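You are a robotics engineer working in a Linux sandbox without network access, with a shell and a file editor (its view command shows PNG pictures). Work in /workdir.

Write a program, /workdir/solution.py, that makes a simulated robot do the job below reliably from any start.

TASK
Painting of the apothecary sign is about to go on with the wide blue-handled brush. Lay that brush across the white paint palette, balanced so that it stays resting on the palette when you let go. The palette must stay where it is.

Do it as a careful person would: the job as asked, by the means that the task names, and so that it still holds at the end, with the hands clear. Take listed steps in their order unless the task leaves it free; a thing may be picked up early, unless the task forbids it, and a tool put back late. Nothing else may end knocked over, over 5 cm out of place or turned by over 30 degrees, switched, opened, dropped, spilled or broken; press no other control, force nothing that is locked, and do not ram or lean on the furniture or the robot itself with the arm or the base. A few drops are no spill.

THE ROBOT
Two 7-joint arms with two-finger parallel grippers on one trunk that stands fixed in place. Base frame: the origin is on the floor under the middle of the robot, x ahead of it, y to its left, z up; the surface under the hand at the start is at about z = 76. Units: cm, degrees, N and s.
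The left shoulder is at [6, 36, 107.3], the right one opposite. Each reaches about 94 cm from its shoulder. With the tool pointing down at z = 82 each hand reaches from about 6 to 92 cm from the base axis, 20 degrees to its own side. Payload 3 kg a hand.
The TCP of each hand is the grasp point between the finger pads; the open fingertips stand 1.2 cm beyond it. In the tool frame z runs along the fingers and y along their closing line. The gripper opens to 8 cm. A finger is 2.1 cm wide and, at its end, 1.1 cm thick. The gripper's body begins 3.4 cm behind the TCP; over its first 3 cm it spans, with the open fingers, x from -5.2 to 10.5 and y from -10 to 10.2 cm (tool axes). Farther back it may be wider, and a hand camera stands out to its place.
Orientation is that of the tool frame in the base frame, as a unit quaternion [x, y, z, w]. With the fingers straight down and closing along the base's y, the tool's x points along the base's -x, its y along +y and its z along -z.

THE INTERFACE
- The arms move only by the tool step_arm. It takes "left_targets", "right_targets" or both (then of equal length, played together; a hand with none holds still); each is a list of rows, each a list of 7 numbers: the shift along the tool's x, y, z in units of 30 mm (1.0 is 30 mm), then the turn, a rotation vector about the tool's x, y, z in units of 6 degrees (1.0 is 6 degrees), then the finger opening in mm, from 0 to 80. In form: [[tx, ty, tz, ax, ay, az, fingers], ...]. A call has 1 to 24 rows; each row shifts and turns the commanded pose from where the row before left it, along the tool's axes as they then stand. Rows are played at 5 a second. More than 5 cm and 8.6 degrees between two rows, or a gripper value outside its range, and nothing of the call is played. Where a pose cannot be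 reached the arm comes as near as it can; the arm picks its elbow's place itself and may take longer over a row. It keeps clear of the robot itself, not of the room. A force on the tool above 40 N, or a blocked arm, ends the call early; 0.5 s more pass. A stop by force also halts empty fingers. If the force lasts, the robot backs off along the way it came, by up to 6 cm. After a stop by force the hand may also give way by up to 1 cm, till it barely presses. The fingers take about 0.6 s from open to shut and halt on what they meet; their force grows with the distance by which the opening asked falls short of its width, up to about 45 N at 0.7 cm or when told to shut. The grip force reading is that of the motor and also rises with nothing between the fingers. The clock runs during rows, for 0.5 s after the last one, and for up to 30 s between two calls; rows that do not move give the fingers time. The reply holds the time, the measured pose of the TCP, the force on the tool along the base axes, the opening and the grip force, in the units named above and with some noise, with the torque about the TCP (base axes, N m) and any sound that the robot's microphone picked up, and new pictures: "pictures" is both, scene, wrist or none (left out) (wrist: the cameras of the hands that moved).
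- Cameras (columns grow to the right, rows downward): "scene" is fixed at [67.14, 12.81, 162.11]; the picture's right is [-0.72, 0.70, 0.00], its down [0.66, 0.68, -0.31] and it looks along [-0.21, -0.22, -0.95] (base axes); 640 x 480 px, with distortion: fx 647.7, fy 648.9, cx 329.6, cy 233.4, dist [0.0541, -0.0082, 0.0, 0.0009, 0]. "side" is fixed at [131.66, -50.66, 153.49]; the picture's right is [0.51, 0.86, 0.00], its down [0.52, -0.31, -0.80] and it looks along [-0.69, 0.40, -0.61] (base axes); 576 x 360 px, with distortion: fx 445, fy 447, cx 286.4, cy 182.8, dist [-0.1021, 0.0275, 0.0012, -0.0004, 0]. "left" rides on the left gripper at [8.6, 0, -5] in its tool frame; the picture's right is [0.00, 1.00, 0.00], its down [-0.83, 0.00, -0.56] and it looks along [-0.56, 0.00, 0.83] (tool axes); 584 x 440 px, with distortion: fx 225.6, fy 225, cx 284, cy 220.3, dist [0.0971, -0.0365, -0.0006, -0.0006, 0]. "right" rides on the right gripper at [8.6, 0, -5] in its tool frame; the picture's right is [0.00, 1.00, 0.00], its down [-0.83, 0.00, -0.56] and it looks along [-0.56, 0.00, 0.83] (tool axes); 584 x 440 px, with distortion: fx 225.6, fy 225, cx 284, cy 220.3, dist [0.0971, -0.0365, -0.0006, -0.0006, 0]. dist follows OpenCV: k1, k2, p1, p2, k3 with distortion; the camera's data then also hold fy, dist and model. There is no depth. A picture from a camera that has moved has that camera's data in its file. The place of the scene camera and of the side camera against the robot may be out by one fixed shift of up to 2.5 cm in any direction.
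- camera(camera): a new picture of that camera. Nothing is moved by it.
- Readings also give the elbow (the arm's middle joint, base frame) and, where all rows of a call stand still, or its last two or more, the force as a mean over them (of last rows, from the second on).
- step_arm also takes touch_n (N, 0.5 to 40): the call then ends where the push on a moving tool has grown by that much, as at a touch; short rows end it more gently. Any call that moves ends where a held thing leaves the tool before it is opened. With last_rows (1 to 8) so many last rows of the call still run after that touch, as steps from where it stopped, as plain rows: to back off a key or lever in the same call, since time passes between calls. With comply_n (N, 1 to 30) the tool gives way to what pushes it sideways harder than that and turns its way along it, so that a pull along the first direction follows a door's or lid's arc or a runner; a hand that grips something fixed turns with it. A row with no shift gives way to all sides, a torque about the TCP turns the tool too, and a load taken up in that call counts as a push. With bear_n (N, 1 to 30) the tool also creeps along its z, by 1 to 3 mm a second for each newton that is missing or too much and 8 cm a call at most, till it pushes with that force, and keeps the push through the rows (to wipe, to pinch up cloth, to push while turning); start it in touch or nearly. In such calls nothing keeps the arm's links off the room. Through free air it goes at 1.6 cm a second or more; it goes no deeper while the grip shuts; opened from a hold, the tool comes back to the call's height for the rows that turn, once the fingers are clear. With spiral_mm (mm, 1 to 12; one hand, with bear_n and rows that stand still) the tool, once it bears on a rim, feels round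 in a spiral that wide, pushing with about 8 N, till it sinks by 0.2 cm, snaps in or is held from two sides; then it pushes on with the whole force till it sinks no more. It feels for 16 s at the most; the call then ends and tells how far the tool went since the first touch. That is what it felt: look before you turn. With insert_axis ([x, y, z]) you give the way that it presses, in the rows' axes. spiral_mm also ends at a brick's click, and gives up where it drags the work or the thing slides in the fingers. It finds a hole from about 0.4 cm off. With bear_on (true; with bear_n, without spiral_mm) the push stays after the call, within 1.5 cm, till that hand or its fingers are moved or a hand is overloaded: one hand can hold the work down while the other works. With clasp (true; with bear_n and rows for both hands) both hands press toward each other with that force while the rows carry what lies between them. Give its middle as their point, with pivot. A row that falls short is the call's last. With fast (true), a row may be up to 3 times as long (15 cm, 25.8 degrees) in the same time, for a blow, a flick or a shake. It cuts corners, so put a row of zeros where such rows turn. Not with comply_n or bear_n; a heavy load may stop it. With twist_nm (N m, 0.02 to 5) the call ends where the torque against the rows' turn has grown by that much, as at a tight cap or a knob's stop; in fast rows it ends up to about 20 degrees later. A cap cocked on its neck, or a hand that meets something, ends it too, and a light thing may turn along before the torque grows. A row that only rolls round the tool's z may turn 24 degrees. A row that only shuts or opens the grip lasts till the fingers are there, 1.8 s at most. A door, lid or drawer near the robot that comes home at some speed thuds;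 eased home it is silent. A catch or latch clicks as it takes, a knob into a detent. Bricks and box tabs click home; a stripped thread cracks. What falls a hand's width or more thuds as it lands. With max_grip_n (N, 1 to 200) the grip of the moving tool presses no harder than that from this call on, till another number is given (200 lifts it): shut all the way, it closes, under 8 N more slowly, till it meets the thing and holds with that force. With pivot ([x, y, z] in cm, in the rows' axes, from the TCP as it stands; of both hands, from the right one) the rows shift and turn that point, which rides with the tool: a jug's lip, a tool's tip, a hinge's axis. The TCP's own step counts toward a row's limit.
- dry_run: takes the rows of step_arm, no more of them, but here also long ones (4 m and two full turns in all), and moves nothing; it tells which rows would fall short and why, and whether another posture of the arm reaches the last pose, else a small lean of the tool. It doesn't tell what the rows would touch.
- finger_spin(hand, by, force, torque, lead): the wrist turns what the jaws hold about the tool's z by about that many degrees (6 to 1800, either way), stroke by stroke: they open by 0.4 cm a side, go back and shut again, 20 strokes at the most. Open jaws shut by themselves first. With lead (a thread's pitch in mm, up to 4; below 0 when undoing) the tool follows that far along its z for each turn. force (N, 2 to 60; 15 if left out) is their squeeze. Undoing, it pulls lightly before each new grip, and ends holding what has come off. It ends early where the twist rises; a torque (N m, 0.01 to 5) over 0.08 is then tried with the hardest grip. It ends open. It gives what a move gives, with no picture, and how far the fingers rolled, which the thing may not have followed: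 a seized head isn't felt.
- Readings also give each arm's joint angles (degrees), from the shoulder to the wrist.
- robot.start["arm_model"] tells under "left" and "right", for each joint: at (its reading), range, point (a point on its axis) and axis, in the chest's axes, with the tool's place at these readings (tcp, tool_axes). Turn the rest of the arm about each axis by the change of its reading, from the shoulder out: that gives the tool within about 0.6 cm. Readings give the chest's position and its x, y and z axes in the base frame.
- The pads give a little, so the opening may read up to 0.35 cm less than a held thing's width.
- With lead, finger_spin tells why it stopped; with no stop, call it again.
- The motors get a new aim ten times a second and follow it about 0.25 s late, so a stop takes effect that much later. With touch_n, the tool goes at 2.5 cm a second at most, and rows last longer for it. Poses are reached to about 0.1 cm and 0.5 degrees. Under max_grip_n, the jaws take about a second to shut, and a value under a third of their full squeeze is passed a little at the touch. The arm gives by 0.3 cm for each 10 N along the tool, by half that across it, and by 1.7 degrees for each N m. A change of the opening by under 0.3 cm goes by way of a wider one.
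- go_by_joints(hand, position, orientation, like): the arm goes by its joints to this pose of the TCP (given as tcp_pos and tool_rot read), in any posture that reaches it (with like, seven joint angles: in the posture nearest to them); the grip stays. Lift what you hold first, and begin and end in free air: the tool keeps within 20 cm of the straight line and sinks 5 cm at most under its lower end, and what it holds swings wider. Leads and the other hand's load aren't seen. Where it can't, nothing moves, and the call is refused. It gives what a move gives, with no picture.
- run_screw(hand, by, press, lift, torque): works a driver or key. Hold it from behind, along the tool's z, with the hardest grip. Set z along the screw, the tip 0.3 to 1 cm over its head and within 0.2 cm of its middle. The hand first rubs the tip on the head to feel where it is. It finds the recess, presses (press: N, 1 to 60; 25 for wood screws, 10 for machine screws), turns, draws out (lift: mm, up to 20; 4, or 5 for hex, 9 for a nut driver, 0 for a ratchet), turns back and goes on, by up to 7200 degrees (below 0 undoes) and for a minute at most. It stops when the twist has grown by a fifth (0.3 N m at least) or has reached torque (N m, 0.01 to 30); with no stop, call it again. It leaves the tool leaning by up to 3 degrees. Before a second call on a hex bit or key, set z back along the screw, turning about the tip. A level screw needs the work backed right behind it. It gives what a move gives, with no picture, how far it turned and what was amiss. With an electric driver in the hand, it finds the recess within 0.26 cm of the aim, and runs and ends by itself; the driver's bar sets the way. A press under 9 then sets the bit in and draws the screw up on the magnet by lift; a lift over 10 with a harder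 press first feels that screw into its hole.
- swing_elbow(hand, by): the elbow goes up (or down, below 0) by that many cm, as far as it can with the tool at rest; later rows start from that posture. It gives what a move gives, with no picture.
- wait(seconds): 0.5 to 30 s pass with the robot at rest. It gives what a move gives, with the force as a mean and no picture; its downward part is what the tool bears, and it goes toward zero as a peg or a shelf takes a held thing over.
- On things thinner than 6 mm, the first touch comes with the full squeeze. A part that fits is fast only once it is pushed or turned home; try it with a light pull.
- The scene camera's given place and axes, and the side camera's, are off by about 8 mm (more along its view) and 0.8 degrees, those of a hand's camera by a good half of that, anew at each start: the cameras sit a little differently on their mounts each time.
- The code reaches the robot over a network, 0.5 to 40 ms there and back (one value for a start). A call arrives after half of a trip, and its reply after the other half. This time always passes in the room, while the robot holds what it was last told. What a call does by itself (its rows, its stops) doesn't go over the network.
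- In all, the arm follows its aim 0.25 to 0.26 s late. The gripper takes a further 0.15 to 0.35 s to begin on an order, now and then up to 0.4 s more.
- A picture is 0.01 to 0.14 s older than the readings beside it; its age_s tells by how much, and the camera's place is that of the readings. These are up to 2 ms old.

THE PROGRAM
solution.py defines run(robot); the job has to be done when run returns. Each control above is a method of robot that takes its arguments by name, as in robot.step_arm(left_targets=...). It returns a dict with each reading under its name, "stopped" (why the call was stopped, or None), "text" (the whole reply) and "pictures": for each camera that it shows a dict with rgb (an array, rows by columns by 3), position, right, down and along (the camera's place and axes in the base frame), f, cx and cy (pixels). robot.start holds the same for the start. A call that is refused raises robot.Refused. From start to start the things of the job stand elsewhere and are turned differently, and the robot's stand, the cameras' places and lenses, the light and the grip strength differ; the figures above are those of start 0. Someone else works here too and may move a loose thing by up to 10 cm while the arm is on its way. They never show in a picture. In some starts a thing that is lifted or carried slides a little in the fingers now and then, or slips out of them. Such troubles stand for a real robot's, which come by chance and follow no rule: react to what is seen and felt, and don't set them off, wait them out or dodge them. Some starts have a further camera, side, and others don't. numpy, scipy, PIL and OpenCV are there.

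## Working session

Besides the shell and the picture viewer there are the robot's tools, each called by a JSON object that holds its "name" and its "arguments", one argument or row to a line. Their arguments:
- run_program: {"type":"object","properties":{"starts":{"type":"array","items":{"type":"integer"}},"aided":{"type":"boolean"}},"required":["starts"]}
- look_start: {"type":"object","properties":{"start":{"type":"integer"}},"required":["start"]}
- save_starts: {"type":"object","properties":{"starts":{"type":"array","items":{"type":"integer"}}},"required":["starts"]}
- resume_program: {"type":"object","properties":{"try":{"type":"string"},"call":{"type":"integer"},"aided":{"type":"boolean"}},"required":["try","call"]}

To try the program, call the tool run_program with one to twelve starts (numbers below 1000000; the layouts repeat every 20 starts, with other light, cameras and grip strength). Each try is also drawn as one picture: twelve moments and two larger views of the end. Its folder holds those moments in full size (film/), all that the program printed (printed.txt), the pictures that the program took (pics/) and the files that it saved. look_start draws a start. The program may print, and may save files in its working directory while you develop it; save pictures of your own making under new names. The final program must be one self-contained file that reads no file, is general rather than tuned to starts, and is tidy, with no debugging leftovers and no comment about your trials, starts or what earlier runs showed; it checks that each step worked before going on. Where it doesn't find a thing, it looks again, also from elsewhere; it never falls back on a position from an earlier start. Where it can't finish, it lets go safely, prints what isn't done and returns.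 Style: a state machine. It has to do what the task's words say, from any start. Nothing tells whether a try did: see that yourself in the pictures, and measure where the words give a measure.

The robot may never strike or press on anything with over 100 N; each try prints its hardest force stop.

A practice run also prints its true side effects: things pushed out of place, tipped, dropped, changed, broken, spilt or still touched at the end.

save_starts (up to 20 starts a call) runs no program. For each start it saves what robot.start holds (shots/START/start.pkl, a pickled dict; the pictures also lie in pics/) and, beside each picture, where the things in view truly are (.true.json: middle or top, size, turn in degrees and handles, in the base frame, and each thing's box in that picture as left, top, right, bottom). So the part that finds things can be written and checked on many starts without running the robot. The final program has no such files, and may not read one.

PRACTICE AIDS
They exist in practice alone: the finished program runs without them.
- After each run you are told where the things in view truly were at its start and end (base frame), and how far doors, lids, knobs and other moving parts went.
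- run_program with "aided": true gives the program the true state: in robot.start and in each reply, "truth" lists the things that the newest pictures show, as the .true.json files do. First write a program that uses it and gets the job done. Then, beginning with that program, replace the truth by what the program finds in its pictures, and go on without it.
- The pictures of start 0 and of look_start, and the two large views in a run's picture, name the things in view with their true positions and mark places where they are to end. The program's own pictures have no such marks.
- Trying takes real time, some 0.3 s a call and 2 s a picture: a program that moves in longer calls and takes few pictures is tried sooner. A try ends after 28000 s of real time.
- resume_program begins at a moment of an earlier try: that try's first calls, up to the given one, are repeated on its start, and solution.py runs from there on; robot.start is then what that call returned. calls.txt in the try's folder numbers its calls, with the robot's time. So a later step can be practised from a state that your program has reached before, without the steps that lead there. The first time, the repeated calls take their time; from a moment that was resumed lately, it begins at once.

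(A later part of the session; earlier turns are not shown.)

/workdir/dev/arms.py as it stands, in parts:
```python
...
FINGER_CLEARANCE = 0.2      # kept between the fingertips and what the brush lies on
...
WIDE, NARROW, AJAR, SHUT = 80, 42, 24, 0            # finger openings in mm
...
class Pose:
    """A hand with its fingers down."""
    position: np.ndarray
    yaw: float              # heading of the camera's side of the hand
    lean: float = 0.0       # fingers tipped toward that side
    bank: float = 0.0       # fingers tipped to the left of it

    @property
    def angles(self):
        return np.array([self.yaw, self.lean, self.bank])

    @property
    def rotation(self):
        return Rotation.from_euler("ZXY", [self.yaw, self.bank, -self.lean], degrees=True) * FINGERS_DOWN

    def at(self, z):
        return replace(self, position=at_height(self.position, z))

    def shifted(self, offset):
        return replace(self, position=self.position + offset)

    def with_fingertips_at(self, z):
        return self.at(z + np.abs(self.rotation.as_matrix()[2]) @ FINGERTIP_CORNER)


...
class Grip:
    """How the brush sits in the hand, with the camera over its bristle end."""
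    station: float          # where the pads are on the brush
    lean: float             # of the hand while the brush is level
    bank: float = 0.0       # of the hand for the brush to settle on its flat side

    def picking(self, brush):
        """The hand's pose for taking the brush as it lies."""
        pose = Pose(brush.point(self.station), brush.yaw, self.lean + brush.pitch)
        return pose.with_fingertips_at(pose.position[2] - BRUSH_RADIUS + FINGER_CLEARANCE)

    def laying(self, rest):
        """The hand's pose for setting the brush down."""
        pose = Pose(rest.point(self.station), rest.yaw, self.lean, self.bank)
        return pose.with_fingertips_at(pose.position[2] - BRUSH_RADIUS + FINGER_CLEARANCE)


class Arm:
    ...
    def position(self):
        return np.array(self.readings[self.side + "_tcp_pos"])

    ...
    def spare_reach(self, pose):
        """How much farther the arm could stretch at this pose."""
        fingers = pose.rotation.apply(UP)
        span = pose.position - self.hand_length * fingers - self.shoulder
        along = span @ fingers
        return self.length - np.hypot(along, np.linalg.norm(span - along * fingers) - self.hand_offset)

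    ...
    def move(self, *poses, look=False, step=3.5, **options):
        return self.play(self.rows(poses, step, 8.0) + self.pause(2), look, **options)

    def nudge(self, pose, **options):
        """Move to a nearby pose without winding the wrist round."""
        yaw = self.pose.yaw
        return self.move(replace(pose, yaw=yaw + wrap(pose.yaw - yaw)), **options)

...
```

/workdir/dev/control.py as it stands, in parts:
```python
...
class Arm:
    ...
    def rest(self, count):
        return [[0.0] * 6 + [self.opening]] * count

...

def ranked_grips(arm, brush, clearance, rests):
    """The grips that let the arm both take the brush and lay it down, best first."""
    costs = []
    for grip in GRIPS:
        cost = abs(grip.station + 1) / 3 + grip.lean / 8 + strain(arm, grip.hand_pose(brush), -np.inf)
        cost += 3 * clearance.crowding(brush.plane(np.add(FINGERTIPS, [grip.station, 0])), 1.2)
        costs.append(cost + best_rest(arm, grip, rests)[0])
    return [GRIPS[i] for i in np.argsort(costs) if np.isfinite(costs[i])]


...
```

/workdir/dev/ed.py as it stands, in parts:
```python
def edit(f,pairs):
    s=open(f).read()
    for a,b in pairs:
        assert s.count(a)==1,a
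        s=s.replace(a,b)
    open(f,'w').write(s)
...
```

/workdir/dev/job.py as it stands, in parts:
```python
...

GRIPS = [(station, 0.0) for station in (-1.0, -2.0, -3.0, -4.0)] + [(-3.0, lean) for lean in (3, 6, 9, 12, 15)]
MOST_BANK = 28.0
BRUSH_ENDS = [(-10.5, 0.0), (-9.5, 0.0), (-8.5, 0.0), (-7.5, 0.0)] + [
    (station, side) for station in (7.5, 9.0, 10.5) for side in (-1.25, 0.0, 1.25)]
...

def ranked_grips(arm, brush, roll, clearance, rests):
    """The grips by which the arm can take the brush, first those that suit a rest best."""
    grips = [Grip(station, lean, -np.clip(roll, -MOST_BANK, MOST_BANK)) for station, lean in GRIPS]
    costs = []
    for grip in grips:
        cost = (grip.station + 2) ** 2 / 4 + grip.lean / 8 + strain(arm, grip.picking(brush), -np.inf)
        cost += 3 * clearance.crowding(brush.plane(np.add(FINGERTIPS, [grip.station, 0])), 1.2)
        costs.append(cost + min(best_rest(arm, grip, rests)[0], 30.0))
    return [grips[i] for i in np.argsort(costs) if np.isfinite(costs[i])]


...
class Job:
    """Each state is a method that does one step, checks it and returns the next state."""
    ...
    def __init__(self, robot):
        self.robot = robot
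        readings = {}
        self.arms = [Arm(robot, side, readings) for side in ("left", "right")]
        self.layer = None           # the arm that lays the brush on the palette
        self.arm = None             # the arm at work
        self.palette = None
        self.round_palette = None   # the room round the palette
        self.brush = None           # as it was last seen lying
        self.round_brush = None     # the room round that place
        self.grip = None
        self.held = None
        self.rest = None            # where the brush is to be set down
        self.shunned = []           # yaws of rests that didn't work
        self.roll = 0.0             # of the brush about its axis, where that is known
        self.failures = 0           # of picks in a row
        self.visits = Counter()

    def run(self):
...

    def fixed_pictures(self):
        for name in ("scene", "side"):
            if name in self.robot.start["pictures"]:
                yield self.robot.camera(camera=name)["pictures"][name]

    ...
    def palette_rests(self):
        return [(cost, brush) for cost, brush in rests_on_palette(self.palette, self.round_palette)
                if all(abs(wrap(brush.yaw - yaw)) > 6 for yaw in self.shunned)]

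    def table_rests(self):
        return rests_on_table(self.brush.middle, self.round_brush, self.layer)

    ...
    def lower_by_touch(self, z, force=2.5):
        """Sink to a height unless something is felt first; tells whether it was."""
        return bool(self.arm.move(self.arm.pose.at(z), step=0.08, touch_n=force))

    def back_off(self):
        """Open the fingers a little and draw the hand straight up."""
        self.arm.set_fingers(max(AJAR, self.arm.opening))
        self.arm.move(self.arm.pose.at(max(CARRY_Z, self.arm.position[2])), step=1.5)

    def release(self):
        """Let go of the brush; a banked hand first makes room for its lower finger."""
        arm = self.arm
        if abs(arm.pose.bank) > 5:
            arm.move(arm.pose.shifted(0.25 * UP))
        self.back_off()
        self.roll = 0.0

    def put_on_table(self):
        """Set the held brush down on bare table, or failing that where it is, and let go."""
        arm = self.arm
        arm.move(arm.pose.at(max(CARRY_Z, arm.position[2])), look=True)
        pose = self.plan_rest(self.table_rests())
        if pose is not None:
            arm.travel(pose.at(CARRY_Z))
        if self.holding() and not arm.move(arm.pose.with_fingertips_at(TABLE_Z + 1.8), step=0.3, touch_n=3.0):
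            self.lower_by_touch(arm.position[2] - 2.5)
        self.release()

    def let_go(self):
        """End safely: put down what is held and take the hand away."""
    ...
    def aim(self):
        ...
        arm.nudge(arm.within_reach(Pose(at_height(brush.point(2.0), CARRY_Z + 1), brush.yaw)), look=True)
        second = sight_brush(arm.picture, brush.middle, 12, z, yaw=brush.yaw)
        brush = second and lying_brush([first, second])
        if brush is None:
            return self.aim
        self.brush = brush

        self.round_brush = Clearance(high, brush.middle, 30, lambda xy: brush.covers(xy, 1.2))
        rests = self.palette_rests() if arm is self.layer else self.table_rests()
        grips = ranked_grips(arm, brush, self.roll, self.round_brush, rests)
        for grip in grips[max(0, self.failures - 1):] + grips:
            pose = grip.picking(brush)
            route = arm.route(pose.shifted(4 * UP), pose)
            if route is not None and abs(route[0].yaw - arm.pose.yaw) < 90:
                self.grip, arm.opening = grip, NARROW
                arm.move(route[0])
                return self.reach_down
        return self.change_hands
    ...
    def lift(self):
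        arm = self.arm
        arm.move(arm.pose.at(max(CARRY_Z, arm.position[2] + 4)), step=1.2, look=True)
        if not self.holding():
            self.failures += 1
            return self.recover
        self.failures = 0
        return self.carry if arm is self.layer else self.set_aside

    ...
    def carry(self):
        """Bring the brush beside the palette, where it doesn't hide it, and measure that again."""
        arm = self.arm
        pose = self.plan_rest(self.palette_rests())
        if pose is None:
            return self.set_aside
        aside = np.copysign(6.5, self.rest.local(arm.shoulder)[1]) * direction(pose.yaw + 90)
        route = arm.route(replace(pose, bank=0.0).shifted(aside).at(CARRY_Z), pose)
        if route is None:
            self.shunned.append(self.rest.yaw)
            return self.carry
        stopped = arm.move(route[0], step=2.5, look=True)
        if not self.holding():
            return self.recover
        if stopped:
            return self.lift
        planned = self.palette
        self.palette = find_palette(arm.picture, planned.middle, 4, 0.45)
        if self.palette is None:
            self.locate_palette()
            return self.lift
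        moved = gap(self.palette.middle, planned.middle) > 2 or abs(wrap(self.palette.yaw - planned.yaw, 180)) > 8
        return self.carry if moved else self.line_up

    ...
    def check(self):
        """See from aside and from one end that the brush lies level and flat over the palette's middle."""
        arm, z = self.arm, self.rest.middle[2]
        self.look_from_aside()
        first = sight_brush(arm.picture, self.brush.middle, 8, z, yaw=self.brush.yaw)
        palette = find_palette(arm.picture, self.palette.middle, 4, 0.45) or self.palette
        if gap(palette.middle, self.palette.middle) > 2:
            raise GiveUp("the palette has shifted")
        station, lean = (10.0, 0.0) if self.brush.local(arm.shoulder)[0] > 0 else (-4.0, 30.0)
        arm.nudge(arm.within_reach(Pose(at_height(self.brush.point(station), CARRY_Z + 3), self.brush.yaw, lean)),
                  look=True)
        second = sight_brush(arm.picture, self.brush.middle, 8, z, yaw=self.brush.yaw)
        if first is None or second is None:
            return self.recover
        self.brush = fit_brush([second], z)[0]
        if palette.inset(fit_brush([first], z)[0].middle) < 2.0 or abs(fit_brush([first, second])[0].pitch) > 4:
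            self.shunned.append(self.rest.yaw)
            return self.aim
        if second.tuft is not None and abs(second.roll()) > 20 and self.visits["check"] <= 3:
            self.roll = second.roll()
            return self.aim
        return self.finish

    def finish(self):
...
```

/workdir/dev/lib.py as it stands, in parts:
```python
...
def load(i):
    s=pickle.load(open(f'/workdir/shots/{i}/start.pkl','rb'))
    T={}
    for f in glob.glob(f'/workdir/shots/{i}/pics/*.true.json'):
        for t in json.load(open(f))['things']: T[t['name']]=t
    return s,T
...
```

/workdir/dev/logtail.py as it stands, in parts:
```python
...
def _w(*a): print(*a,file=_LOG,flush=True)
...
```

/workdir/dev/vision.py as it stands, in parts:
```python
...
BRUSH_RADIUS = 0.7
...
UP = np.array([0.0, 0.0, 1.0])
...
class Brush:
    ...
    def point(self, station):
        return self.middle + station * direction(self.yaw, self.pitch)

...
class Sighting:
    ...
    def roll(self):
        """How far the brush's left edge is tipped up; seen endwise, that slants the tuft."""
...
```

```bash
cd /workdir; cat dev/logtail.py dev/hook_roll.py dev/build.sh dev/ls.py dev/lib.py dev/rl.py dev/ed.py; cut -c1-220 runs/012_start55/log.txt | sed -n 1,140p
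```

```text
# ======== development logger (not part of the final program)
import functools as _ft, pickle as _pk
_LOG=open('log.txt','w'); _S={'T':{}, 'n':0}
def _f(x):
    if isinstance(x,Brush): return 'Brush(%.1f %.1f %.1f y%.0f p%.1f)'%(*x.middle,wrap(x.yaw),x.pitch)
    if isinstance(x,Palette): return 'Pal(%.1f %.1f y%.0f s%.3f)'%(*x.middle[:2],x.yaw,x.scale)
    if isinstance(x,Grip): return 'Grip(%.2f l%.0f b%.0f)'%(x.station,x.lean,x.bank)
    if isinstance(x,Sighting): return 'Sight(L%.1f b%d)'%(gap(x.tip,x.collar),x.tuft is not None)
    if isinstance(x,tuple): return ' '.join(map(_f,x))
    if isinstance(x,float): return '%.2f'%x
    return str(x)
def _w(*a): print(*a,file=_LOG,flush=True)
def _trace(fn):
    @_ft.wraps(fn)
    def g(*a,**k):
        r=fn(*a,**k); _w('      ',fn.__name__,_f(r)); return r
    return g
Sighting.roll=_trace(Sighting.roll); fit_brush=_trace(fit_brush); track_brush=_trace(track_brush); find_palette=_trace(find_palette); sight_brush=_trace(sight_brush); HeldBrush.update=_trace(HeldBrush.update); lying_brush=_trace(lying_brush)
for _n,_fn in list(vars(Job).items()):
    if callable(_fn) and _fn.__code__.co_argcount==1 and _n not in ('run','holding','fixed_pictures','views','palette_rests','table_rests','back_off','look_from_aside','release'):
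        def _mk(fn):
            @_ft.wraps(fn)
            def g(self):
                _w('STATE',fn.__name__,_f(self.grip),_f(getattr(self,'rest',None))); return fn(self)
            return g
        setattr(Job,_n,_mk(_fn))
class _Spy:
    def __init__(s,r): s.r=r; s.start={k:v for k,v in r.start.items() if k!='truth'}; s.Refused=r.Refused
    def __getattr__(s,n):
        def g(**k):
            L=getattr(s.r,n)(**k); _S['n']+=1
            if n=='dry_run':
                if 'short' in L['text']: _w('   dry',L['text'][:150])
                return L
            for t in L.get('truth',None) or []: _S['T'][t['name']]=t
            b=_S['T'].get('varnish brush'); h='left' if 'left_targets' in k else 'right'; msg=''
            if b and L.get('pictures'):
                msg='| B %s %s %s'%(b['centre'],b['yaw'],b['tilt'])+' ft%s'%b['foot_top_z']
                if h+'_tcp_pos' in L: msg+=' in tool %s'%np.round(Rotation.from_quat(L[h+'_tool_rot']).inv().apply(np.array(b['centre'])-L[h+'_tcp_pos']),1)
            if h+'_tcp_pos' in L: _w('  #%d'%_S['n'],L['t'],h[0],L[h+'_tcp_pos'],'q7',L[h+'_joint angles'][6],'w',L[h+'_width'],L[h+'_gripper_force'],'fz',L[h+'_contact_force'][2],msg,(L['stopped'] or '').replace('the force on the tool changed by as much as was asked','TOUCH').replace('stopped in ','').split('; the commanded')[0][:130],L.get('sound',''))
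            else: _w('  #%d'%_S['n'],n,k,msg)
            if L.get('pictures'): _S.setdefault('pics',[]).append((_S['n'],{c:{a:v for a,v in p.items() if a!='rgb'} for c,p in L['pictures'].items()},b))
            return {a:v for a,v in L.items() if a!='truth'}
        return g
def run(robot):
    Job(_Spy(robot)).run()
    _pk.dump(_S.get('pics'),open('pics.pkl','wb'))

import random as _r
_orig_lower=Job.lower
def lower(self):
    if not _S.get('did'):
        _S['did']=1; sg=_r.choice((-1,1)); p=replace(self.grip,bank=28.0*sg).laying(self.rest)
        if self.arm.spare_reach(p)<0.3: sg=-sg
        self.grip=replace(self.grip,bank=28.0*sg); _w('HOOK roll',sg)
        self.arm.nudge(self.grip.laying(self.rest).shifted(1.2*UP))
    return _orig_lower(self)
Job.lower=lower
cd /workdir/dev; if [ "$1" = final ]; then cat vision.py arms.py job.py > ../solution.py; else cat vision.py arms.py job.py logtail.py $1 > ../solution.py; fi; python3 -m py_compile ../solution.py
import sys,re,glob,numpy as np
from lib import load
for d in sorted(glob.glob('/workdir/runs/%s_*'%sys.argv[1]),key=lambda d:int(d.split('start')[1])):
    s=int(d.split('start')[1]); L=open(d+'/log.txt').read()
    st=[m for m in re.findall(r'STATE (\w+)',L) if m not in('survey','locate_palette','study_palette')][1:]
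    held=re.findall(r' w (1\.\d+|0\.[5-9]\d*) (\S+) .*?B \[.*?\] \S+ (\d+) ft\[(\S+), (\S+)\] in tool \[(.*?)\]',L)
    g=re.findall(r'STATE grasp Grip\((.*?)\)',L)
    B=re.findall(r'B \[(.*?)\] (\S+) (\d+) ft',L)
    P=np.array(load(s%20)[1]['paint palette']['centre'])
    print(s,' '.join(x[:4] for x in st),g)
    print('    rolls',re.findall(r' roll (\S+)',L),end='')
    if B:
        e=np.array(eval(B[-1][0]))-P
        print('    end',np.round(e,1),B[-1][1],'tilt',B[-1][2],'| held',' ; '.join('%s t%s %s'%(h[0],h[2],' '.join(h[5].split())) for h in held),'F',held[0][1] if held else '')
    for m in re.findall(r'.*(?:row \d+ \(\w+ hand\): (?!TOUCH)|thud|click).*',L): print('    !',m[-150:])
import pickle,json,glob,numpy as np,cv2
def load(i):
    s=pickle.load(open(f'/workdir/shots/{i}/start.pkl','rb'))
    T={}
    for f in glob.glob(f'/workdir/shots/{i}/pics/*.true.json'):
        for t in json.load(open(f))['things']: T[t['name']]=t
    return s,T
def loadpic(p):
    d=json.load(open(p[:-4]+'.json')); d['rgb']=cv2.imread(p)[...,::-1].copy()
    for k in ('position','right','down','along','dist'): d[k]=np.array(d[k],float)
    return d
def project(c,P):
    d=np.asarray(P,float)-c['position']; z=d@c['along']; x=d@c['right']/z; y=d@c['down']/z
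    k1,k2,p1,p2,k3=c['dist']; r=x*x+y*y; g=1+r*(k1+r*(k2+r*k3))
    u=x*g+2*p1*x*y+p2*(r+2*x*x); v=y*g+p1*(r+2*y*y)+2*p2*x*y
    u=u*c['f']+c['cx']; v=v*c['fy']+c['cy']
    bad=(z<=0)|(r>2.8)
    return np.where(bad,-1e4,u),np.where(bad,-1e4,v)
def rect(c,x0,x1,y0,y1,z,res):
    X,Y=np.meshgrid(np.arange(x0,x1,res),np.arange(y1,y0,-res))
    u,v=project(c,np.stack([X,Y,np.full_like(X,z)],-1))
    return cv2.remap(c['rgb'],u.astype('f4'),v.astype('f4'),cv2.INTER_CUBIC)
from lib import *
import os
def runpics(d):
    "pictures of a logged run: list of (call number, camera, picture, truth)"
    meta=pickle.load(open(d+'/pics.pkl','rb')); out=[]; used={}
    files={c:sorted(glob.glob(f'{d}/pics/*_{c}.png'))[1:] for c in ('scene','side','left','right')}
    for n,cams,b in meta:
        for c,m in cams.items():
            k=used.get(c,0); used[c]=k+1
            if k<len(files[c]): out.append((n,c,dict(m,rgb=cv2.imread(files[c][k])[...,::-1].copy()),b))
    return out
def edit(f,pairs):
    s=open(f).read()
    for a,b in pairs:
        assert s.count(a)==1,a
        s=s.replace(a,b)
    open(f,'w').write(s)
def between(f,a,b,new):
    s=open(f).read(); i=s.index(a); j=s.index(b,i); open(f,'w').write(s[:i]+new+s[j:])
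STATE survey None None
STATE locate_palette None None
  #1 camera {'camera': 'scene'} | B [62.6, 8.5, 76.7] -171.0 0 ft[76.0, 77.4]
       find_palette Pal(78.3 -3.9 y-35 s1.037)
  #2 3.9 l [47.35, 21.74, 105.93] q7 16.7 w 8.01 0.1 fz -0.4   
  #4 6.2 l [43.86, 42.07, 106.18] q7 -5.2 w 8.01 0.0 fz 0.5   
STATE locate_brush None None
  #5 camera {'camera': 'scene'} | B [62.6, 8.5, 76.7] -171.0 0 ft[76.0, 77.4]
       sight_brush Sight(L11.6 b1)
       fit_brush Brush(61.1 8.6 76.7 y-170 p0.0) 0.13
STATE study_palette None None
  #7 9.2 r [74.5, -5.4, 98.0] q7 2.5 w 8.01 0.1 fz 0.0 | B [62.6, 8.5, 76.7] -171.0 0 ft[76.0, 77.4] in tool [ 5.3 17.5 21.3]  
       find_palette Pal(78.9 -4.0 y-35 s1.029)
       find_palette Pal(79.1 -4.0 y-35 s0.988)
STATE aim None None
  #9 13.1 r [59.48, -1.0, 95.96] q7 25.6 w 8.01 0.1 fz -0.5 | B [62.6, 8.5, 76.7] -171.0 0 ft[76.0, 77.4] in tool [-4.7  8.8 19.3]  
       sight_brush Sight(L10.7 b1)
       fit_brush Brush(62.6 8.2 76.7 y-171 p0.0) 0.16
  #10 15.1 r [60.59, 7.8, 85.48] q7 33.1 w 8.01 0.0 fz -0.7 | B [62.6, 8.5, 76.7] -171.0 0 ft[76.0, 77.4] in tool [-2.1  0.4  8.8]  
       sight_brush Sight(L10.4 b1)
       fit_brush Brush(62.7 8.4 76.2 y-171 p0.6) 0.06
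       fit_brush Brush(62.6 8.4 76.7 y-171 p0.0) 0.17
       lying_brush Brush(62.6 8.4 76.7 y-171 p0.0)
  #12 17.0 r [64.52, 8.69, 81.4] q7 31.4 w 4.2 0.1 fz 1.3   
STATE reach_down Grip(-2.00 l0 b-0) None
  #13 20.3 r [64.61, 8.83, 78.02] q7 31.5 w 4.2 0.0 fz 0.3   
  #14 22.9 r [64.57, 8.75, 77.44] q7 31.5 w 4.2 0.0 fz 0.1   
  #15 camera {'camera': 'right'} | B [62.6, 8.5, 76.7] -171.0 0 ft[76.0, 77.4]
       track_brush Brush(62.3 8.3 76.7 y-170 p0.0)
STATE grasp Grip(-2.00 l0 b-0) None
  #16 24.4 r [64.57, 8.73, 77.46] q7 31.3 w 1.29 22.2 fz 0.3 | B [62.6, 8.4, 76.7] -171.0 0 ft[76.0, 77.4] in tool [ 2.  -0.   0.8]  
       track_brush Brush(62.4 8.3 76.7 y-171 p0.0)
STATE lift Grip(-2.00 l0 b-0) None
  #17 26.5 r [64.51, 8.83, 84.51] q7 31.1 w 1.29 22.4 fz 0.4 | B [62.5, 8.5, 83.8] -171.0 0 ft[83.1, 84.5] in tool [ 2.  -0.   0.7]  
STATE carry Grip(-2.00 l0 b-0) None
       track_brush Brush(62.4 8.3 76.7 y-171 p0.0)
       update Grip(-2.22 l0 b-0)
  #19 31.0 r [73.28, -7.93, 84.54] q7 -104.6 w 1.29 22.3 fz -0.1 | B [74.8, -9.2, 83.8] -39.0 0 ft[83.1, 84.5] in tool [2.  0.  0.7]  
       find_palette Pal(79.4 -4.1 y-36 s0.976)
STATE line_up Grip(-2.22 l0 b-0) Brush(79.1 -4.0 77.9 y-39 p0.0)
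       track_brush Brush(62.3 8.3 76.7 y-169 p0.0)
       update Grip(-2.28 l0 b-0)
  #20 33.5 r [77.47, -2.6, 84.38] q7 -106.8 w 1.29 22.0 fz -0.1   
  #21 36.4 r [77.72, -2.74, 79.82] q7 -106.9 w 1.29 21.6 fz 0.4 | B [79.2, -4.0, 79.1] -40.0 0 ft[78.3, 79.8] in tool [1.9 0.  0.7]  
       track_brush Brush(62.3 8.3 76.7 y-169 p0.0)
       update Grip(-2.28 l0 b-0)
HOOK roll 1
  #22 38.1 r [77.76, -2.68, 80.51] q7 -107.2 w 1.29 22.3 fz -0.9   
STATE lower Grip(-2.28 l0 b28) Brush(79.4 -4.1 77.9 y-40 p0.0)
  #23 43.0 r [77.69, -2.61, 79.08] q7 -107.3 w 1.29 22.3 fz 0.0  row 22 (right hand): TOUCH 
  #24 44.1 r [77.72, -2.7, 79.37] q7 -107.3 w 1.29 22.4 fz -0.3   
  #25 45.6 r [77.72, -2.7, 79.36] q7 -107.3 w 2.39 0.0 fz 0.6   
  #26 47.4 r [77.78, -2.7, 84.5] q7 -106.9 w 2.39 0.0 fz -0.4   
STATE check Grip(-2.28 l0 b28) Brush(79.4 -4.1 77.9 y-40 p0.0)
  #27 49.1 r [77.59, -2.71, 95.96] q7 -107.2 w 8.0 0.1 fz -1.1   
  #29 51.0 r [76.47, -13.35, 96.02] q7 -111.0 w 8.0 0.0 fz -0.3 | B [79.4, -3.8, 77.9] -39.0 36 ft[76.5, 79.3] in tool [-3.7 -9.3 18.1]  
       sight_brush Sight(L10.6 b1)
       find_palette Pal(79.4 -4.1 y-37 s1.009)
  #30 53.5 r [76.21, -1.5, 87.48] q7 -82.0 w 8.0 0.1 fz -0.7 | B [79.4, -3.8, 77.9] -39.0 36 ft[76.5, 79.3] in tool [-1.4 -0.3 10.3]  
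       sight_brush Sight(L11.0 b1)
       fit_brush Brush(79.6 -3.8 77.9 y-39 p0.0) 0.17
       fit_brush Brush(79.5 -3.9 77.9 y-39 p0.0) 0.19
       fit_brush Brush(79.6 -3.8 77.6 y-39 p1.5) 0.07
       roll 34.63
       roll 34.63
STATE aim Grip(-2.28 l0 b28) Brush(79.4 -4.1 77.9 y-40 p0.0)
  #31 55.2 r [76.11, -1.28, 96.06] q7 -86.5 w 8.0 0.1 fz -0.4   
  #33 57.1 r [76.75, -13.22, 96.04] q7 -112.7 w 8.0 0.0 fz 0.4 | B [79.4, -3.8, 77.9] -39.0 36 ft[76.5, 79.3] in tool [-3.9 -9.  18.1]  
       sight_brush Sight(L11.2 b1)
       fit_brush Brush(79.5 -3.3 76.7 y-38 p0.0) 0.14
  #34 59.0 r [78.98, -5.31, 85.3] q7 -110.0 w 8.0 0.1 fz -0.1 | B [79.4, -3.8, 77.9] -39.0 36 ft[76.5, 79.3] in tool [-0.6 -1.5  7.4]  
       sight_brush Sight(L11.3 b0)
       fit_brush Brush(79.5 -3.8 77.7 y-39 p2.2) 0.04
       fit_brush Brush(79.6 -3.9 77.9 y-39 p0.0) 0.16
       lying_brush Brush(79.6 -3.9 77.9 y-39 p0.0)
  #36 60.8 r [77.36, -1.97, 82.74] q7 -106.9 w 4.19 0.0 fz 0.2   
STATE reach_down Grip(-3.00 l0 b-28) Brush(79.4 -4.1 77.9 y-40 p0.0)
  #37 64.2 r [77.4, -2.03, 79.27] q7 -107.2 w 4.19 0.1 fz -0.5   
  #38 66.8 r [77.41, -2.02, 78.62] q7 -107.3 w 4.19 0.1 fz -0.1   
  #39 camera {'camera': 'right'} | B [79.4, -3.8, 77.9] -39.0 36 ft[76.5, 79.3]
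       track_brush Brush(79.7 -3.9 77.9 y-39 p0.0)
STATE grasp Grip(-3.00 l0 b-28) Brush(79.4 -4.1 77.9 y-40 p0.0)
  #40 68.4 r [77.41, -2.02, 78.62] q7 -107.3 w 1.26 21.9 fz 0.7 | B [79.5, -3.7, 77.9] -39.0 36 ft[76.5, 79.3] in tool [ 2.7 -0.   0.7]  
       track_brush Brush(79.7 -3.8 77.9 y-39 p0.0)
STATE lift Grip(-3.00 l0 b-28) Brush(79.4 -4.1 77.9 y-40 p0.0)
  #41 70.3 r [77.28, -1.94, 84.59] q7 -106.9 w 1.26 22.3 fz 0.5 | B [79.3, -3.6, 83.9] -39.0 36 ft[82.5, 85.3] in tool [2.6 0.  0.7]  
STATE carry Grip(-3.00 l0 b-28) Brush(79.4 -4.1 77.9 y-40 p0.0)
       track_brush Brush(79.8 -3.8 77.9 y-38 p0.0)
       update Grip(-2.98 l0 b-28)
  #43 76.0 r [77.26, -10.9, 84.59] q7 61.6 w 1.26 22.2 fz -0.4   
  #44 76.9 r [77.27, -10.9, 84.56] q7 61.5 w 1.26 22.0 fz 0.5 | B [75.3, -9.1, 83.9] 137.0 36 ft[82.4, 85.3] in tool [ 2.7 -0.   0.7]  
       find_palette Pal(79.0 -3.9 y-36 s0.953)
STATE line_up Grip(-2.98 l0 b-28) Brush(79.4 -4.1 77.9 y136 p0.0)
       track_brush Brush(79.7 -3.8 77.9 y-39 p0.0)
       update Grip(-2.93 l0 b-28)
  #45 79.3 r [81.15, -6.01, 84.49] q7 52.0 w 1.26 21.6 fz 0.0   
  #46 82.0 r [81.09, -6.06, 80.51] q7 50.3 w 1.26 22.6 fz 0.0 | B [79.4, -4.0, 79.9] 136.0 8 ft[78.9, 80.9] in tool [ 2.6 -0.   0.7]  
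       track_brush Brush(79.7 -3.8 77.9 y-40 p0.0)
       update Grip(-2.96 l0 b-28)
STATE lower Grip(-2.93 l0 b-28) Brush(79.0 -3.9 77.9 y136 p0.0)
  #47 86.6 r [81.09, -6.13, 79.08] q7 49.9 w 1.26 21.7 fz 0.1  row 20 (right hand): TOUCH 
  #48 87.7 r [81.05, -6.13, 79.36] q7 50.0 w 1.26 22.1 fz -0.1   
  #49 89.2 r [81.05, -6.13, 79.36] q7 50.0 w 2.35 0.1 fz -1.1   
  #50 91.0 r [80.96, -6.08, 84.63] q7 51.2 w 2.35 0.0 fz -0.3   
STATE check Grip(-2.93 l0 b-28) Brush(79.0 -3.9 77.9 y136 p0.0)
  #51 92.7 r [80.88, -6.05, 95.98] q7 54.1 w 8.01 0.0 fz 0.2   
  #53 94.6 r [70.42, -8.07, 95.9] q7 67.4 w 8.01 0.1 fz 0.7 | B [79.8, -3.8, 77.9] 141.0 36 ft[76.5, 79.3] in tool [-3.8  9.6 18. ]  
       sight_brush Sight(L10.5 b1)
       find_palette Pal(78.8 -3.7 y-36 s0.997)
  #54 97.0 r [71.86, 2.92, 87.6] q7 74.9 w 8.01 0.1 fz 0.1 | B [79.8, -3.8, 77.9] 141.0 36 ft[76.5, 79.3] in tool [-10.4   0.7   9.7]  
       sight_brush Sight(L9.6 b1)
       fit_brush Brush(79.6 -3.6 77.9 y141 p0.0) 0.22
       fit_brush Brush(79.6 -3.9 77.9 y141 p0.0) 0.22
       fit_brush Brush(79.9 -3.8 77.4 y141 p1.2) 0.05
       roll 30.82
       roll 30.82
STATE aim Grip(-2.93 l0 b-28) Brush(79.0 -3.9 77.9 y136 p0.0)
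  #55 98.6 r [71.92, 3.1, 95.94] q7 74.9 w 8.01 0.1 fz 0.4   
  #57 100.5 r [71.27, -8.55, 95.99] q7 61.5 w 8.01 0.1 fz 0.3 | B [79.8, -3.8, 77.9] 141.0 36 ft[76.5, 79.3] in tool [-3.7  9.  18.1]  
       sight_brush Sight(L11.1 b1)
       fit_brush Brush(80.2 -3.8 76.7 y141 p0.0) 0.12
  #58 102.4 r [78.1, -2.9, 85.46] q7 64.1 w 8.01 0.1 fz 0.5 | B [79.8, -3.8, 77.9] 141.0 36 ft[76.5, 79.3] in tool [-1.8  0.4  7.6]  
       sight_brush Sight(L11.2 b1)
       fit_brush Brush(79.9 -3.9 77.4 y141 p1.2) 0.07
       fit_brush Brush(79.8 -3.7 77.9 y141 p0.0) 0.21
       lying_brush Brush(79.8 -3.7 77.9 y141 p0.0)
STATE change_hands Grip(-2.93 l0 b-28) Brush(79.0 -3.9 77.9 y136 p0.0)
  #59 104.4 r [77.96, -3.0, 101.65] q7 64.1 w 8.01 0.0 fz 0.5   
  #61 109.0 r [43.92, -41.96, 106.04] q7 -3.0 w 8.01 0.0 fz 0.4   
STATE aim Grip(-2.93 l0 b-28) Brush(79.0 -3.9 77.9 y136 p0.0)
  #63 113.5 l [70.81, -8.12, 95.89] q7 -1.6 w 8.01 0.0 fz 0.1 | B [79.8, -3.8, 77.9] 141.0 36 ft[76.5, 79.3] in tool [-4.3  9.  18. ]  
       sight_brush Sight(L11.1 b1)
       fit_brush Brush(80.3 -3.9 76.7 y141 p0.0) 0.13
  #64 115.4 l [76.21, -1.17, 85.43] q7 -8.5 w 8.01 0.1 fz 0.3 | B [79.8, -3.8, 77.9] 141.0 36 ft[76.5, 79.3] in tool [-4.4  0.3  7.5]  
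       sight_brush Sight(L10.9 b1)
       fit_brush Brush(79.9 -3.9 77.5 y141 p1.3) 0.07
       fit_brush Brush(79.7 -3.8 77.9 y141 p0.0) 0.19
       lying_brush Brush(79.7 -3.8 77.9 y141 p0.0)
STATE change_hands Grip(-2.93 l0 b-28) Brush(79.0 -3.9 77.9 y136 p0.0)
  #65 117.4 l [75.99, -1.28, 101.41] q7 -10.2 w 8.01 0.1 fz 0.1   
```

View /workdir/start0/pics/000_scene.png

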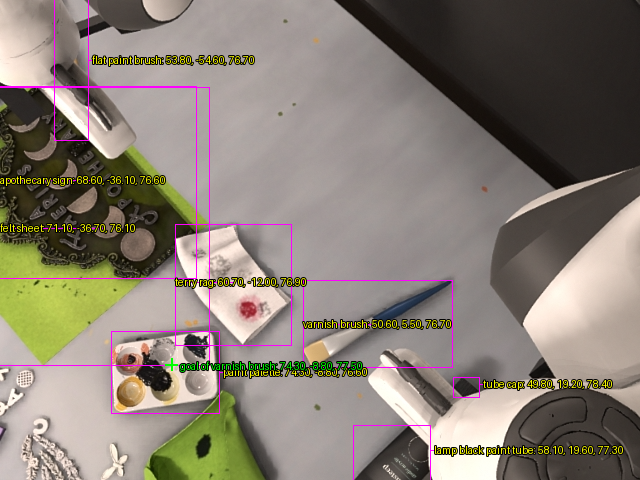

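```bash
cd /workdir; ls runs/012_start55 runs/012_start55/film; python3 - <<'E'
import sys; sys.path.insert(0,'dev')
from lib import *
s,T=load(0)
for k,t in T.items(): print(k,{a:b for a,b in t.items() if a not in('name','box')})
E
```

```text
runs/012_start55:
calls.txt
film
film.png
log.txt
pics
pics.pkl
printed.txt
solution.py

runs/012_start55/film:
00_0s.png
01_6s.png
02_27s.png
03_49s.png
04_67s.png
05_88s.png
06_109s.png
07_130s.png
08_156s.png
09_186s.png
10_225s.png
11_253s.png
varnish brush {'centre': [50.6, 5.5, 76.7], 'size': [21.0, 2.5, 1.4], 'yaw': -17.0, 'tilt': 0, 'foot_top_z': [76.0, 77.4]}
paint palette {'centre': [74.3, -8.8, 76.6], 'size': [13.1, 14.0, 1.2], 'yaw': -90.0, 'tilt': 0, 'foot_top_z': [76.0, 77.2]}
apothecary sign {'centre': [68.6, -36.1, 76.6], 'size': [32.8, 19.8, 1.0], 'yaw': -90.0, 'tilt': 0, 'foot_top_z': [76.1, 77.1]}
lamp black paint tube {'centre': [58.1, 19.6, 77.3], 'size': [6.8, 4.3, 17.0], 'yaw': 93.0, 'tilt': 82, 'foot_top_z': [74.0, 80.5]}
tube cap {'centre': [57.7, -57.5, 78.4], 'size': [3.3, 3.3, 1.9], 'yaw': 92.0, 'tilt': 82, 'foot_top_z': [76.7, 80.2]}
felt sheet {'centre': [71.1, -36.7, 76.1], 'corners': [[84.3, -53.6, 76.1], [84.7, -20.2, 76.1], [57.6, -19.7, 76.1], [57.3, -53.2, 76.1]], 'top_z': 76.6}
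antique gold paint tube {'centre': [58.6, 29.0, 77.3], 'size': [6.8, 4.3, 17.0], 'yaw': 87.0, 'tilt': 82, 'foot_top_z': [74.0, 80.5]}
copper paint tube {'centre': [57.6, 36.7, 77.3], 'size': [6.8, 4.3, 17.0], 'yaw': 92.0, 'tilt': 82, 'foot_top_z': [74.0, 80.5]}
terry rag {'centre': [60.7, -12.0, 76.9], 'corners': [[65.1, -4.3, 76.6], [57.0, -4.3, 76.4], [55.2, -17.1, 76.4], [62.2, -20.6, 77.8]], 'top_z': 79.3}
flat paint brush {'centre': [53.8, -54.6, 76.7], 'size': [33.0, 1.6, 1.0], 'yaw': 63.0, 'tilt': 11, 'foot_top_z': [75.6, 77.9]}
letter o {'centre': [85.4, -37.5, 76.2], 'size': [1.9, 1.7, 0.5], 'yaw': -90.0, 'tilt': 0, 'foot_top_z': [76.0, 76.5]}
pearl grey paint tube {'centre': [66.0, -57.3, 77.3], 'size': [6.8, 4.3, 17.0], 'yaw': 92.0, 'tilt': 82, 'foot_top_z': [74.0, 80.5]}
```

```bash
cd /workdir/dev; cp arms.py arms_v2.py; cp job.py job_v2.py; cp vision.py vision_v2.py; python3 - <<'E'
from ed import *
edit('arms.py',[
('''    bank: float = 0.0       # fingers tipped to the left of it
''',''),
('np.array([self.yaw, self.lean, self.bank])','np.array([self.yaw, self.lean])'),
('Rotation.from_euler("ZXY", [self.yaw, self.bank, -self.lean], degrees=True)','Rotation.from_euler("ZXY", [self.yaw, self.bank, -self.lean], degrees=True)'),
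])
E
cp arms_v2.py arms.py
python3 - <<'E'
from ed import *
# Pose keeps its bank as a measured value, so that moves level the hand out; grips no longer have one
edit('arms.py',[
('''    bank: float = 0.0       # of the hand for the brush to settle on its flat side
''',''),
('''    def picking(self, brush):
        """The hand's pose for taking the brush as it lies."""
''','''    def pose(self, brush):
        """The hand's pose for taking or leaving the brush as it lies."""
'''),
('''
    def laying(self, rest):
        """The hand's pose for setting the brush down."""
        pose = Pose(rest.point(self.station), rest.yaw, self.lean, self.bank)
        return pose.with_fingertips_at(pose.position[2] - BRUSH_RADIUS + FINGER_CLEARANCE)
''',''),
])
s=open('job.py').read().replace('.picking(','.pose(').replace('.laying(','.pose(')
open('job.py','w').write(s)
edit('job.py',[
('MOST_BANK = 28.0\n',''),
('def ranked_grips(arm, brush, roll, clearance, rests):','def ranked_grips(arm, brush, clearance, rests):'),
('''    grips = [Grip(station, lean, -np.clip(roll, -MOST_BANK, MOST_BANK)) for station, lean in GRIPS]
    costs = []
    for grip in grips:
''','''    costs = []
    for grip in GRIPS:
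'''),
('return [grips[i] for i','return [GRIPS[i] for i'),
('GRIPS = [(station, 0.0) for station in (-1.0, -2.0, -3.0, -4.0)] + [(-3.0, lean) for lean in (3, 6, 9, 12, 15)]',
 'GRIPS = [Grip(station, 0.0) for station in (-1, -2, -3, -4)] + [Grip(-3, lean) for lean in (3, 6, 9, 12, 15)]'),
('''        self.roll = 0.0             # of the brush about its axis, where that is known
''','''        self.on_edge = False        # whether the brush has to be flattened on the table first
'''),
('''    def release(self):
        """Let go of the brush; a banked hand first makes room for its lower finger."""
        arm = self.arm
        if abs(arm.pose.bank) > 5:
            arm.move(arm.pose.shifted(0.25 * UP))
        self.back_off()
        self.roll = 0.0

''',''),
('''            self.lower_by_touch(arm.position[2] - 2.5)
        self.release()
''','''            self.lower_by_touch(arm.position[2] - 2.5)
        self.back_off()
'''),
('ranked_grips(arm, brush, self.roll, self.round_brush, rests)','ranked_grips(arm, brush, self.round_brush, rests)'),
('rests = self.palette_rests() if arm is self.layer else self.table_rests()','rests = self.table_rests() if self.by_way_of_table() else self.palette_rests()'),
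('return self.carry if arm is self.layer else self.set_aside','return self.set_aside if self.by_way_of_table() else self.carry'),
('''        self.roll = 0.0
        self.back_off()
        arm.opening = WIDE
''','''        self.on_edge = False
        self.back_off()
        arm.opening = WIDE
'''),
('replace(pose, bank=0.0).shifted(aside)','pose.shifted(aside)'),
('''        self.release()
        self.brush = self.rest
''','''        self.back_off()
        self.brush = self.rest
'''),
('''        if second.tuft is not None and abs(second.roll()) > 20 and self.visits["check"] <= 3:
            self.roll = second.roll()
            return self.aim
        return self.finish
''','''        self.on_edge = second.tuft is not None and abs(second.roll()) > 20
        within_reach = arm.spare_reach(self.grip.pose(self.brush)) > 0.5
        return self.aim if self.on_edge and within_reach and self.visits["check"] <= 2 else self.finish
'''),
('''    def fixed_pictures(self):
''','''    def by_way_of_table(self):
        return self.on_edge or self.arm is not self.layer

    def fixed_pictures(self):
'''),
])
edit('logtail.py',[("'Grip(%.2f l%.0f b%.0f)'%(x.station,x.lean,x.bank)","'Grip(%.2f l%.0f)'%(x.station,x.lean)"),("'release')","'by_way_of_table')")])
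open('hook_roll.py','w').write('''
import random as _r
_orig_lower=Job.lower
def lower(self):
    if not _S.get('did'):
        _S['did']=1; arm=self.arm; sg=_r.choice((-1,1))
        def P(sg):
            p=Pose(self.rest.point(self.grip.station),self.rest.yaw,self.grip.lean,30.0*sg)
            return p.with_fingertips_at(p.position[2]-BRUSH_RADIUS+FINGER_CLEARANCE)
        if arm.spare_reach(P(sg))<0.3: sg=-sg
        _w('HOOK roll',sg); p=P(sg)
        arm.nudge(p.shifted(1.2*UP)); self.lower_by_touch(p.position[2]-0.8); arm.move(arm.pose.shifted(0.25*UP))
        self.back_off(); self.brush=self.rest; self.palette=self.palette
        return self.check
    return _orig_lower(self)
Job.lower=lower
''')
E
sh build.sh hook_roll.py; grep -n "bank" ../solution.py
```

```text
408:    bank: float = 0.0       # fingers tipped to the left of it
412:        return np.array([self.yaw, self.lean, self.bank])
416:        return Rotation.from_euler("ZXY", [self.yaw, self.bank, -self.lean], degrees=True) * FINGERS_DOWN
479:        yaw, bank, pitch = (self.rotation * FINGERS_DOWN.inv()).as_euler("ZXY", degrees=True)
481:        return Pose(self.position, wound + wrap(yaw - wound), -pitch, bank)
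```

{"name": "run_program", "arguments": {
  "starts": [55,56,58,59],
  "aided": true
}}

```text
start 55: the program ran to its end; ended at 214 s after 118 calls; force stops 0; side effects: none; picture: runs/013_start55/film.png
truly, at the start (base frame, cm): varnish brush middle [62.6, 8.5, 76.7], turned -171.0 degrees; paint palette middle [79.3, -3.8, 76.6], turned -90.0 degrees; tube cap middle [54.8, 24.2, 78.4], turned 93.0 degrees; tube cap middle [55.3, 34.5, 78.4], turned 87.0 degrees; lamp black paint tube middle [63.1, 24.6, 77.3], turned 93.0 degrees; antique gold paint tube middle [63.6, 34.0, 77.3], turned 87.0 degrees; tube cap middle [54.3, 41.3, 78.4], turned 92.0 degrees; terry rag middle [65.7, -7.0, 76.9]; copper paint tube middle [62.6, 41.7, 77.3], turned 92.0 degrees; tube cap middle [54.8, 50.0, 78.4], turned 90.0 degrees; apothecary sign middle [73.6, -31.1, 76.6], turned -90.0 degrees; olive green paint tube middle [63.1, 50.0, 77.3], turned 90.0 degrees; felt sheet middle [76.0, -31.7, 76.1]; flat paint brush middle [58.8, -49.6, 76.7], turned 63.0 degrees
truly, at the end (base frame, cm): varnish brush middle [79.1, -4.0, 77.9], turned -40.0 degrees; paint palette middle [79.2, -3.9, 76.6], turned -90.0 degrees; tube cap middle [54.3, 41.3, 78.4], turned 92.0 degrees; tube cap middle [54.8, 50.0, 78.4], turned 90.0 degrees; tube cap middle [55.3, 34.5, 78.4], turned 87.0 degrees; copper paint tube middle [62.6, 41.7, 77.3], turned 92.0 degrees; flat paint brush middle [58.8, -49.6, 76.7], turned 63.0 degrees; tube cap middle [54.8, 24.2, 78.4], turned 93.0 degrees; olive green paint tube middle [63.1, 50.0, 77.3], turned 90.0 degrees; tube cap middle [62.7, -52.5, 78.4], turned 92.0 degrees; antique gold paint tube middle [63.6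, 34.0, 77.3], turned 87.0 degrees; lamp black paint tube middle [63.1, 24.6, 77.3], turned 93.0 degrees; pearl grey paint tube middle [71.0, -52.3, 77.3], turned 92.0 degrees; apothecary sign middle [73.6, -31.1, 76.6], turned -90.0 degrees
Done: the brush rests across the palette.

start 56: the program ran to its end; ended at 67 s after 35 calls; force stops 0; side effects: none; picture: runs/013_start56/film.png
truly, at the start (base frame, cm): varnish brush middle [50.8, 2.5, 76.7], turned 84.0 degrees; paint palette middle [74.3, -8.8, 76.6], turned -90.0 degrees; antique gold paint tube middle [58.6, 29.0, 77.3], turned 87.0 degrees; lamp black paint tube middle [58.1, 19.6, 77.3], turned 93.0 degrees; copper paint tube middle [57.6, 36.7, 77.3], turned 92.0 degrees; tube cap middle [50.3, 29.5, 78.4], turned 87.0 degrees; tube cap middle [49.8, 19.2, 78.4], turned 93.0 degrees; tube cap middle [49.3, 36.3, 78.4], turned 92.0 degrees; detail brush middle [78.0, 36.0, 76.3], turned -86.0 degrees; olive green paint tube middle [58.1, 45.0, 77.3], turned 90.0 degrees; tube cap middle [49.8, 45.0, 78.4], turned 90.0 degrees; terry rag middle [60.7, -12.0, 76.9]; apothecary sign middle [68.6, -36.1, 76.6], turned -90.0 degrees; stirring stick middle [87.5, 38.0, 76.1], turned -84.0 degrees; mixing cup middle [92.0, 20.0, 79.5], turned -90.0 degrees; felt sheet middle [71.0, -36.7, 76.1]
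truly, at the end (base frame, cm): varnish brush middle [74.5, -8.7, 77.9], turned -41.0 degrees; paint palette middle [74.3, -8.9, 76.6], turned -90.0 degrees; tube cap middle [49.8, 45.0, 78.4], turned 90.0 degrees; tube cap middle [49.3, 36.3, 78.4], turned 92.0 degrees; tube cap middle [50.3, 29.5, 78.4], turned 87.0 degrees; olive green paint tube middle [58.1, 45.0, 77.3], turned 90.0 degrees; copper paint tube middle [57.6, 36.7, 77.3], turned 92.0 degrees; flat paint brush middle [53.8, -54.6, 76.7], turned 63.0 degrees; antique gold paint tube middle [58.6, 29.0, 77.3], turned 87.0 degrees; tube cap middle [57.7, -57.5, 78.4], turned 92.0 degrees; tube cap middle [49.8, 19.2, 78.4], turned 93.0 degrees; apothecary sign middle [68.6, -36.1, 76.6], turned -90.0 degrees; pearl grey paint tube middle [66.0, -57.3, 77.3], turned 92.0 degrees; lamp black paint tube middle [58.1, 19.6, 77.3], turned 93.0 degrees; felt sheet middle [71.0, -36.7, 76.1]; terry rag middle [60.7, -12.0, 76.9]
Done: the brush rests across the palette.

start 58: the program ran to its end; ended at 216 s after 119 calls; force stops 0; side effects: none; picture: runs/013_start58/film.png
truly, at the start (base frame, cm): varnish brush middle [56.2, 12.1, 76.7], turned -176.0 degrees; paint palette middle [74.3, -8.8, 76.6], turned -90.0 degrees; tube cap middle [50.3, 29.5, 78.4], turned 87.0 degrees; tube cap middle [49.3, 36.3, 78.4], turned 92.0 degrees; antique gold paint tube middle [58.6, 29.0, 77.3], turned 87.0 degrees; copper paint tube middle [57.6, 36.7, 77.3], turned 92.0 degrees; tube cap middle [49.8, 19.2, 78.4], turned 93.0 degrees; lamp black paint tube middle [58.1, 19.6, 77.3], turned 93.0 degrees; tube cap middle [49.8, 45.0, 78.4], turned 90.0 degrees; terry rag middle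 [60.7, -12.0, 76.9]; olive green paint tube middle [58.1, 45.0, 77.3], turned 90.0 degrees; apothecary sign middle [68.6, -36.1, 76.6], turned -90.0 degrees; felt sheet middle [71.0, -36.7, 76.1]; detail brush middle [78.0, 36.0, 76.3], turned -86.0 degrees; lattice medallion middle [87.1, -20.4, 76.2], turned -90.0 degrees; felt scrap middle [79.0, 3.6, 77.2]
truly, at the end (base frame, cm): varnish brush middle [74.1, -9.0, 77.9], turned -40.0 degrees; paint palette middle [74.3, -8.8, 76.6], turned -90.0 degrees; tube cap middle [49.8, 45.0, 78.4], turned 90.0 degrees; tube cap middle [49.3, 36.3, 78.4], turned 92.0 degrees; tube cap middle [50.3, 29.5, 78.4], turned 87.0 degrees; olive green paint tube middle [58.1, 45.0, 77.3], turned 90.0 degrees; copper paint tube middle [57.6, 36.7, 77.3], turned 92.0 degrees; flat paint brush middle [53.8, -54.6, 76.7], turned 63.0 degrees; antique gold paint tube middle [58.6, 29.0, 77.3], turned 87.0 degrees; tube cap middle [57.7, -57.5, 78.4], turned 92.0 degrees; tube cap middle [49.8, 19.2, 78.4], turned 93.0 degrees; apothecary sign middle [68.6, -36.1, 76.6], turned -90.0 degrees; pearl grey paint tube middle [66.0, -57.3, 77.3], turned 92.0 degrees; lamp black paint tube middle [58.1, 19.6, 77.3], turned 93.0 degrees; felt sheet middle [71.0, -36.7, 76.1]; terry rag middle [60.7, -12.0, 76.9]
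Done: the brush rests across the palette.

start 59: the program ran to its end; ended at 268 s after 142 calls; force stops 0; side effects: none; picture: runs/013_start59/film.png
truly, at the start (base frame, cm): varnish brush middle [55.6, 2.7, 76.7], turned 18.0 degrees; paint palette middle [79.3, -8.8, 76.6], turned -90.0 degrees; tube cap middle [54.8, 19.2, 78.4], turned 93.0 degrees; lamp black paint tube middle [63.1, 19.6, 77.3], turned 93.0 degrees; tube cap middle [55.3, 29.5, 78.4], turned 87.0 degrees; antique gold paint tube middle [63.6, 29.0, 77.3], turned 87.0 degrees; tube cap middle [54.3, 36.3, 78.4], turned 92.0 degrees; copper paint tube middle [62.6, 36.7, 77.3], turned 92.0 degrees; tube cap middle [54.8, 45.0, 78.4], turned 90.0 degrees; terry rag middle [65.7, -12.0, 76.9]; olive green paint tube middle [63.1, 45.0, 77.3], turned 90.0 degrees; felt scrap middle [84.0, 3.6, 77.2]; apothecary sign middle [73.6, -36.1, 76.6], turned -90.0 degrees; flat paint brush middle [58.8, -54.6, 76.7], turned 63.0 degrees; detail brush middle [83.0, 36.0, 76.3], turned -86.0 degrees; felt sheet middle [76.0, -36.7, 76.1]
truly, at the end (base frame, cm): varnish brush middle [79.0, -8.9, 77.9], turned -40.0 degrees; paint palette middle [79.3, -8.8, 76.6], turned -90.0 degrees; tube cap middle [54.8, 45.0, 78.4], turned 90.0 degrees; tube cap middle [54.3, 36.3, 78.4], turned 92.0 degrees; tube cap middle [55.3, 29.5, 78.4], turned 87.0 degrees; olive green paint tube middle [63.1, 45.0, 77.3], turned 90.0 degrees; copper paint tube middle [62.6, 36.7, 77.3], turned 92.0 degrees; flat paint brush middle [58.8, -54.6, 76.7], turned 63.0 degrees; antique gold paint tube middle [63.6, 29.0, 77.3], turned 87.0 degrees; tube cap middle [62.7, -57.5, 78.4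], turned 92.0 degrees; tube cap middle [54.8, 19.2, 78.4], turned 93.0 degrees; lamp black paint tube middle [63.1, 19.6, 77.3], turned 93.0 degrees; apothecary sign middle [73.6, -36.1, 76.6], turned -90.0 degrees; pearl grey paint tube middle [71.0, -57.3, 77.3], turned 92.0 degrees; felt sheet middle [76.0, -36.7, 76.1]
Done: the brush rests across the palette.
```

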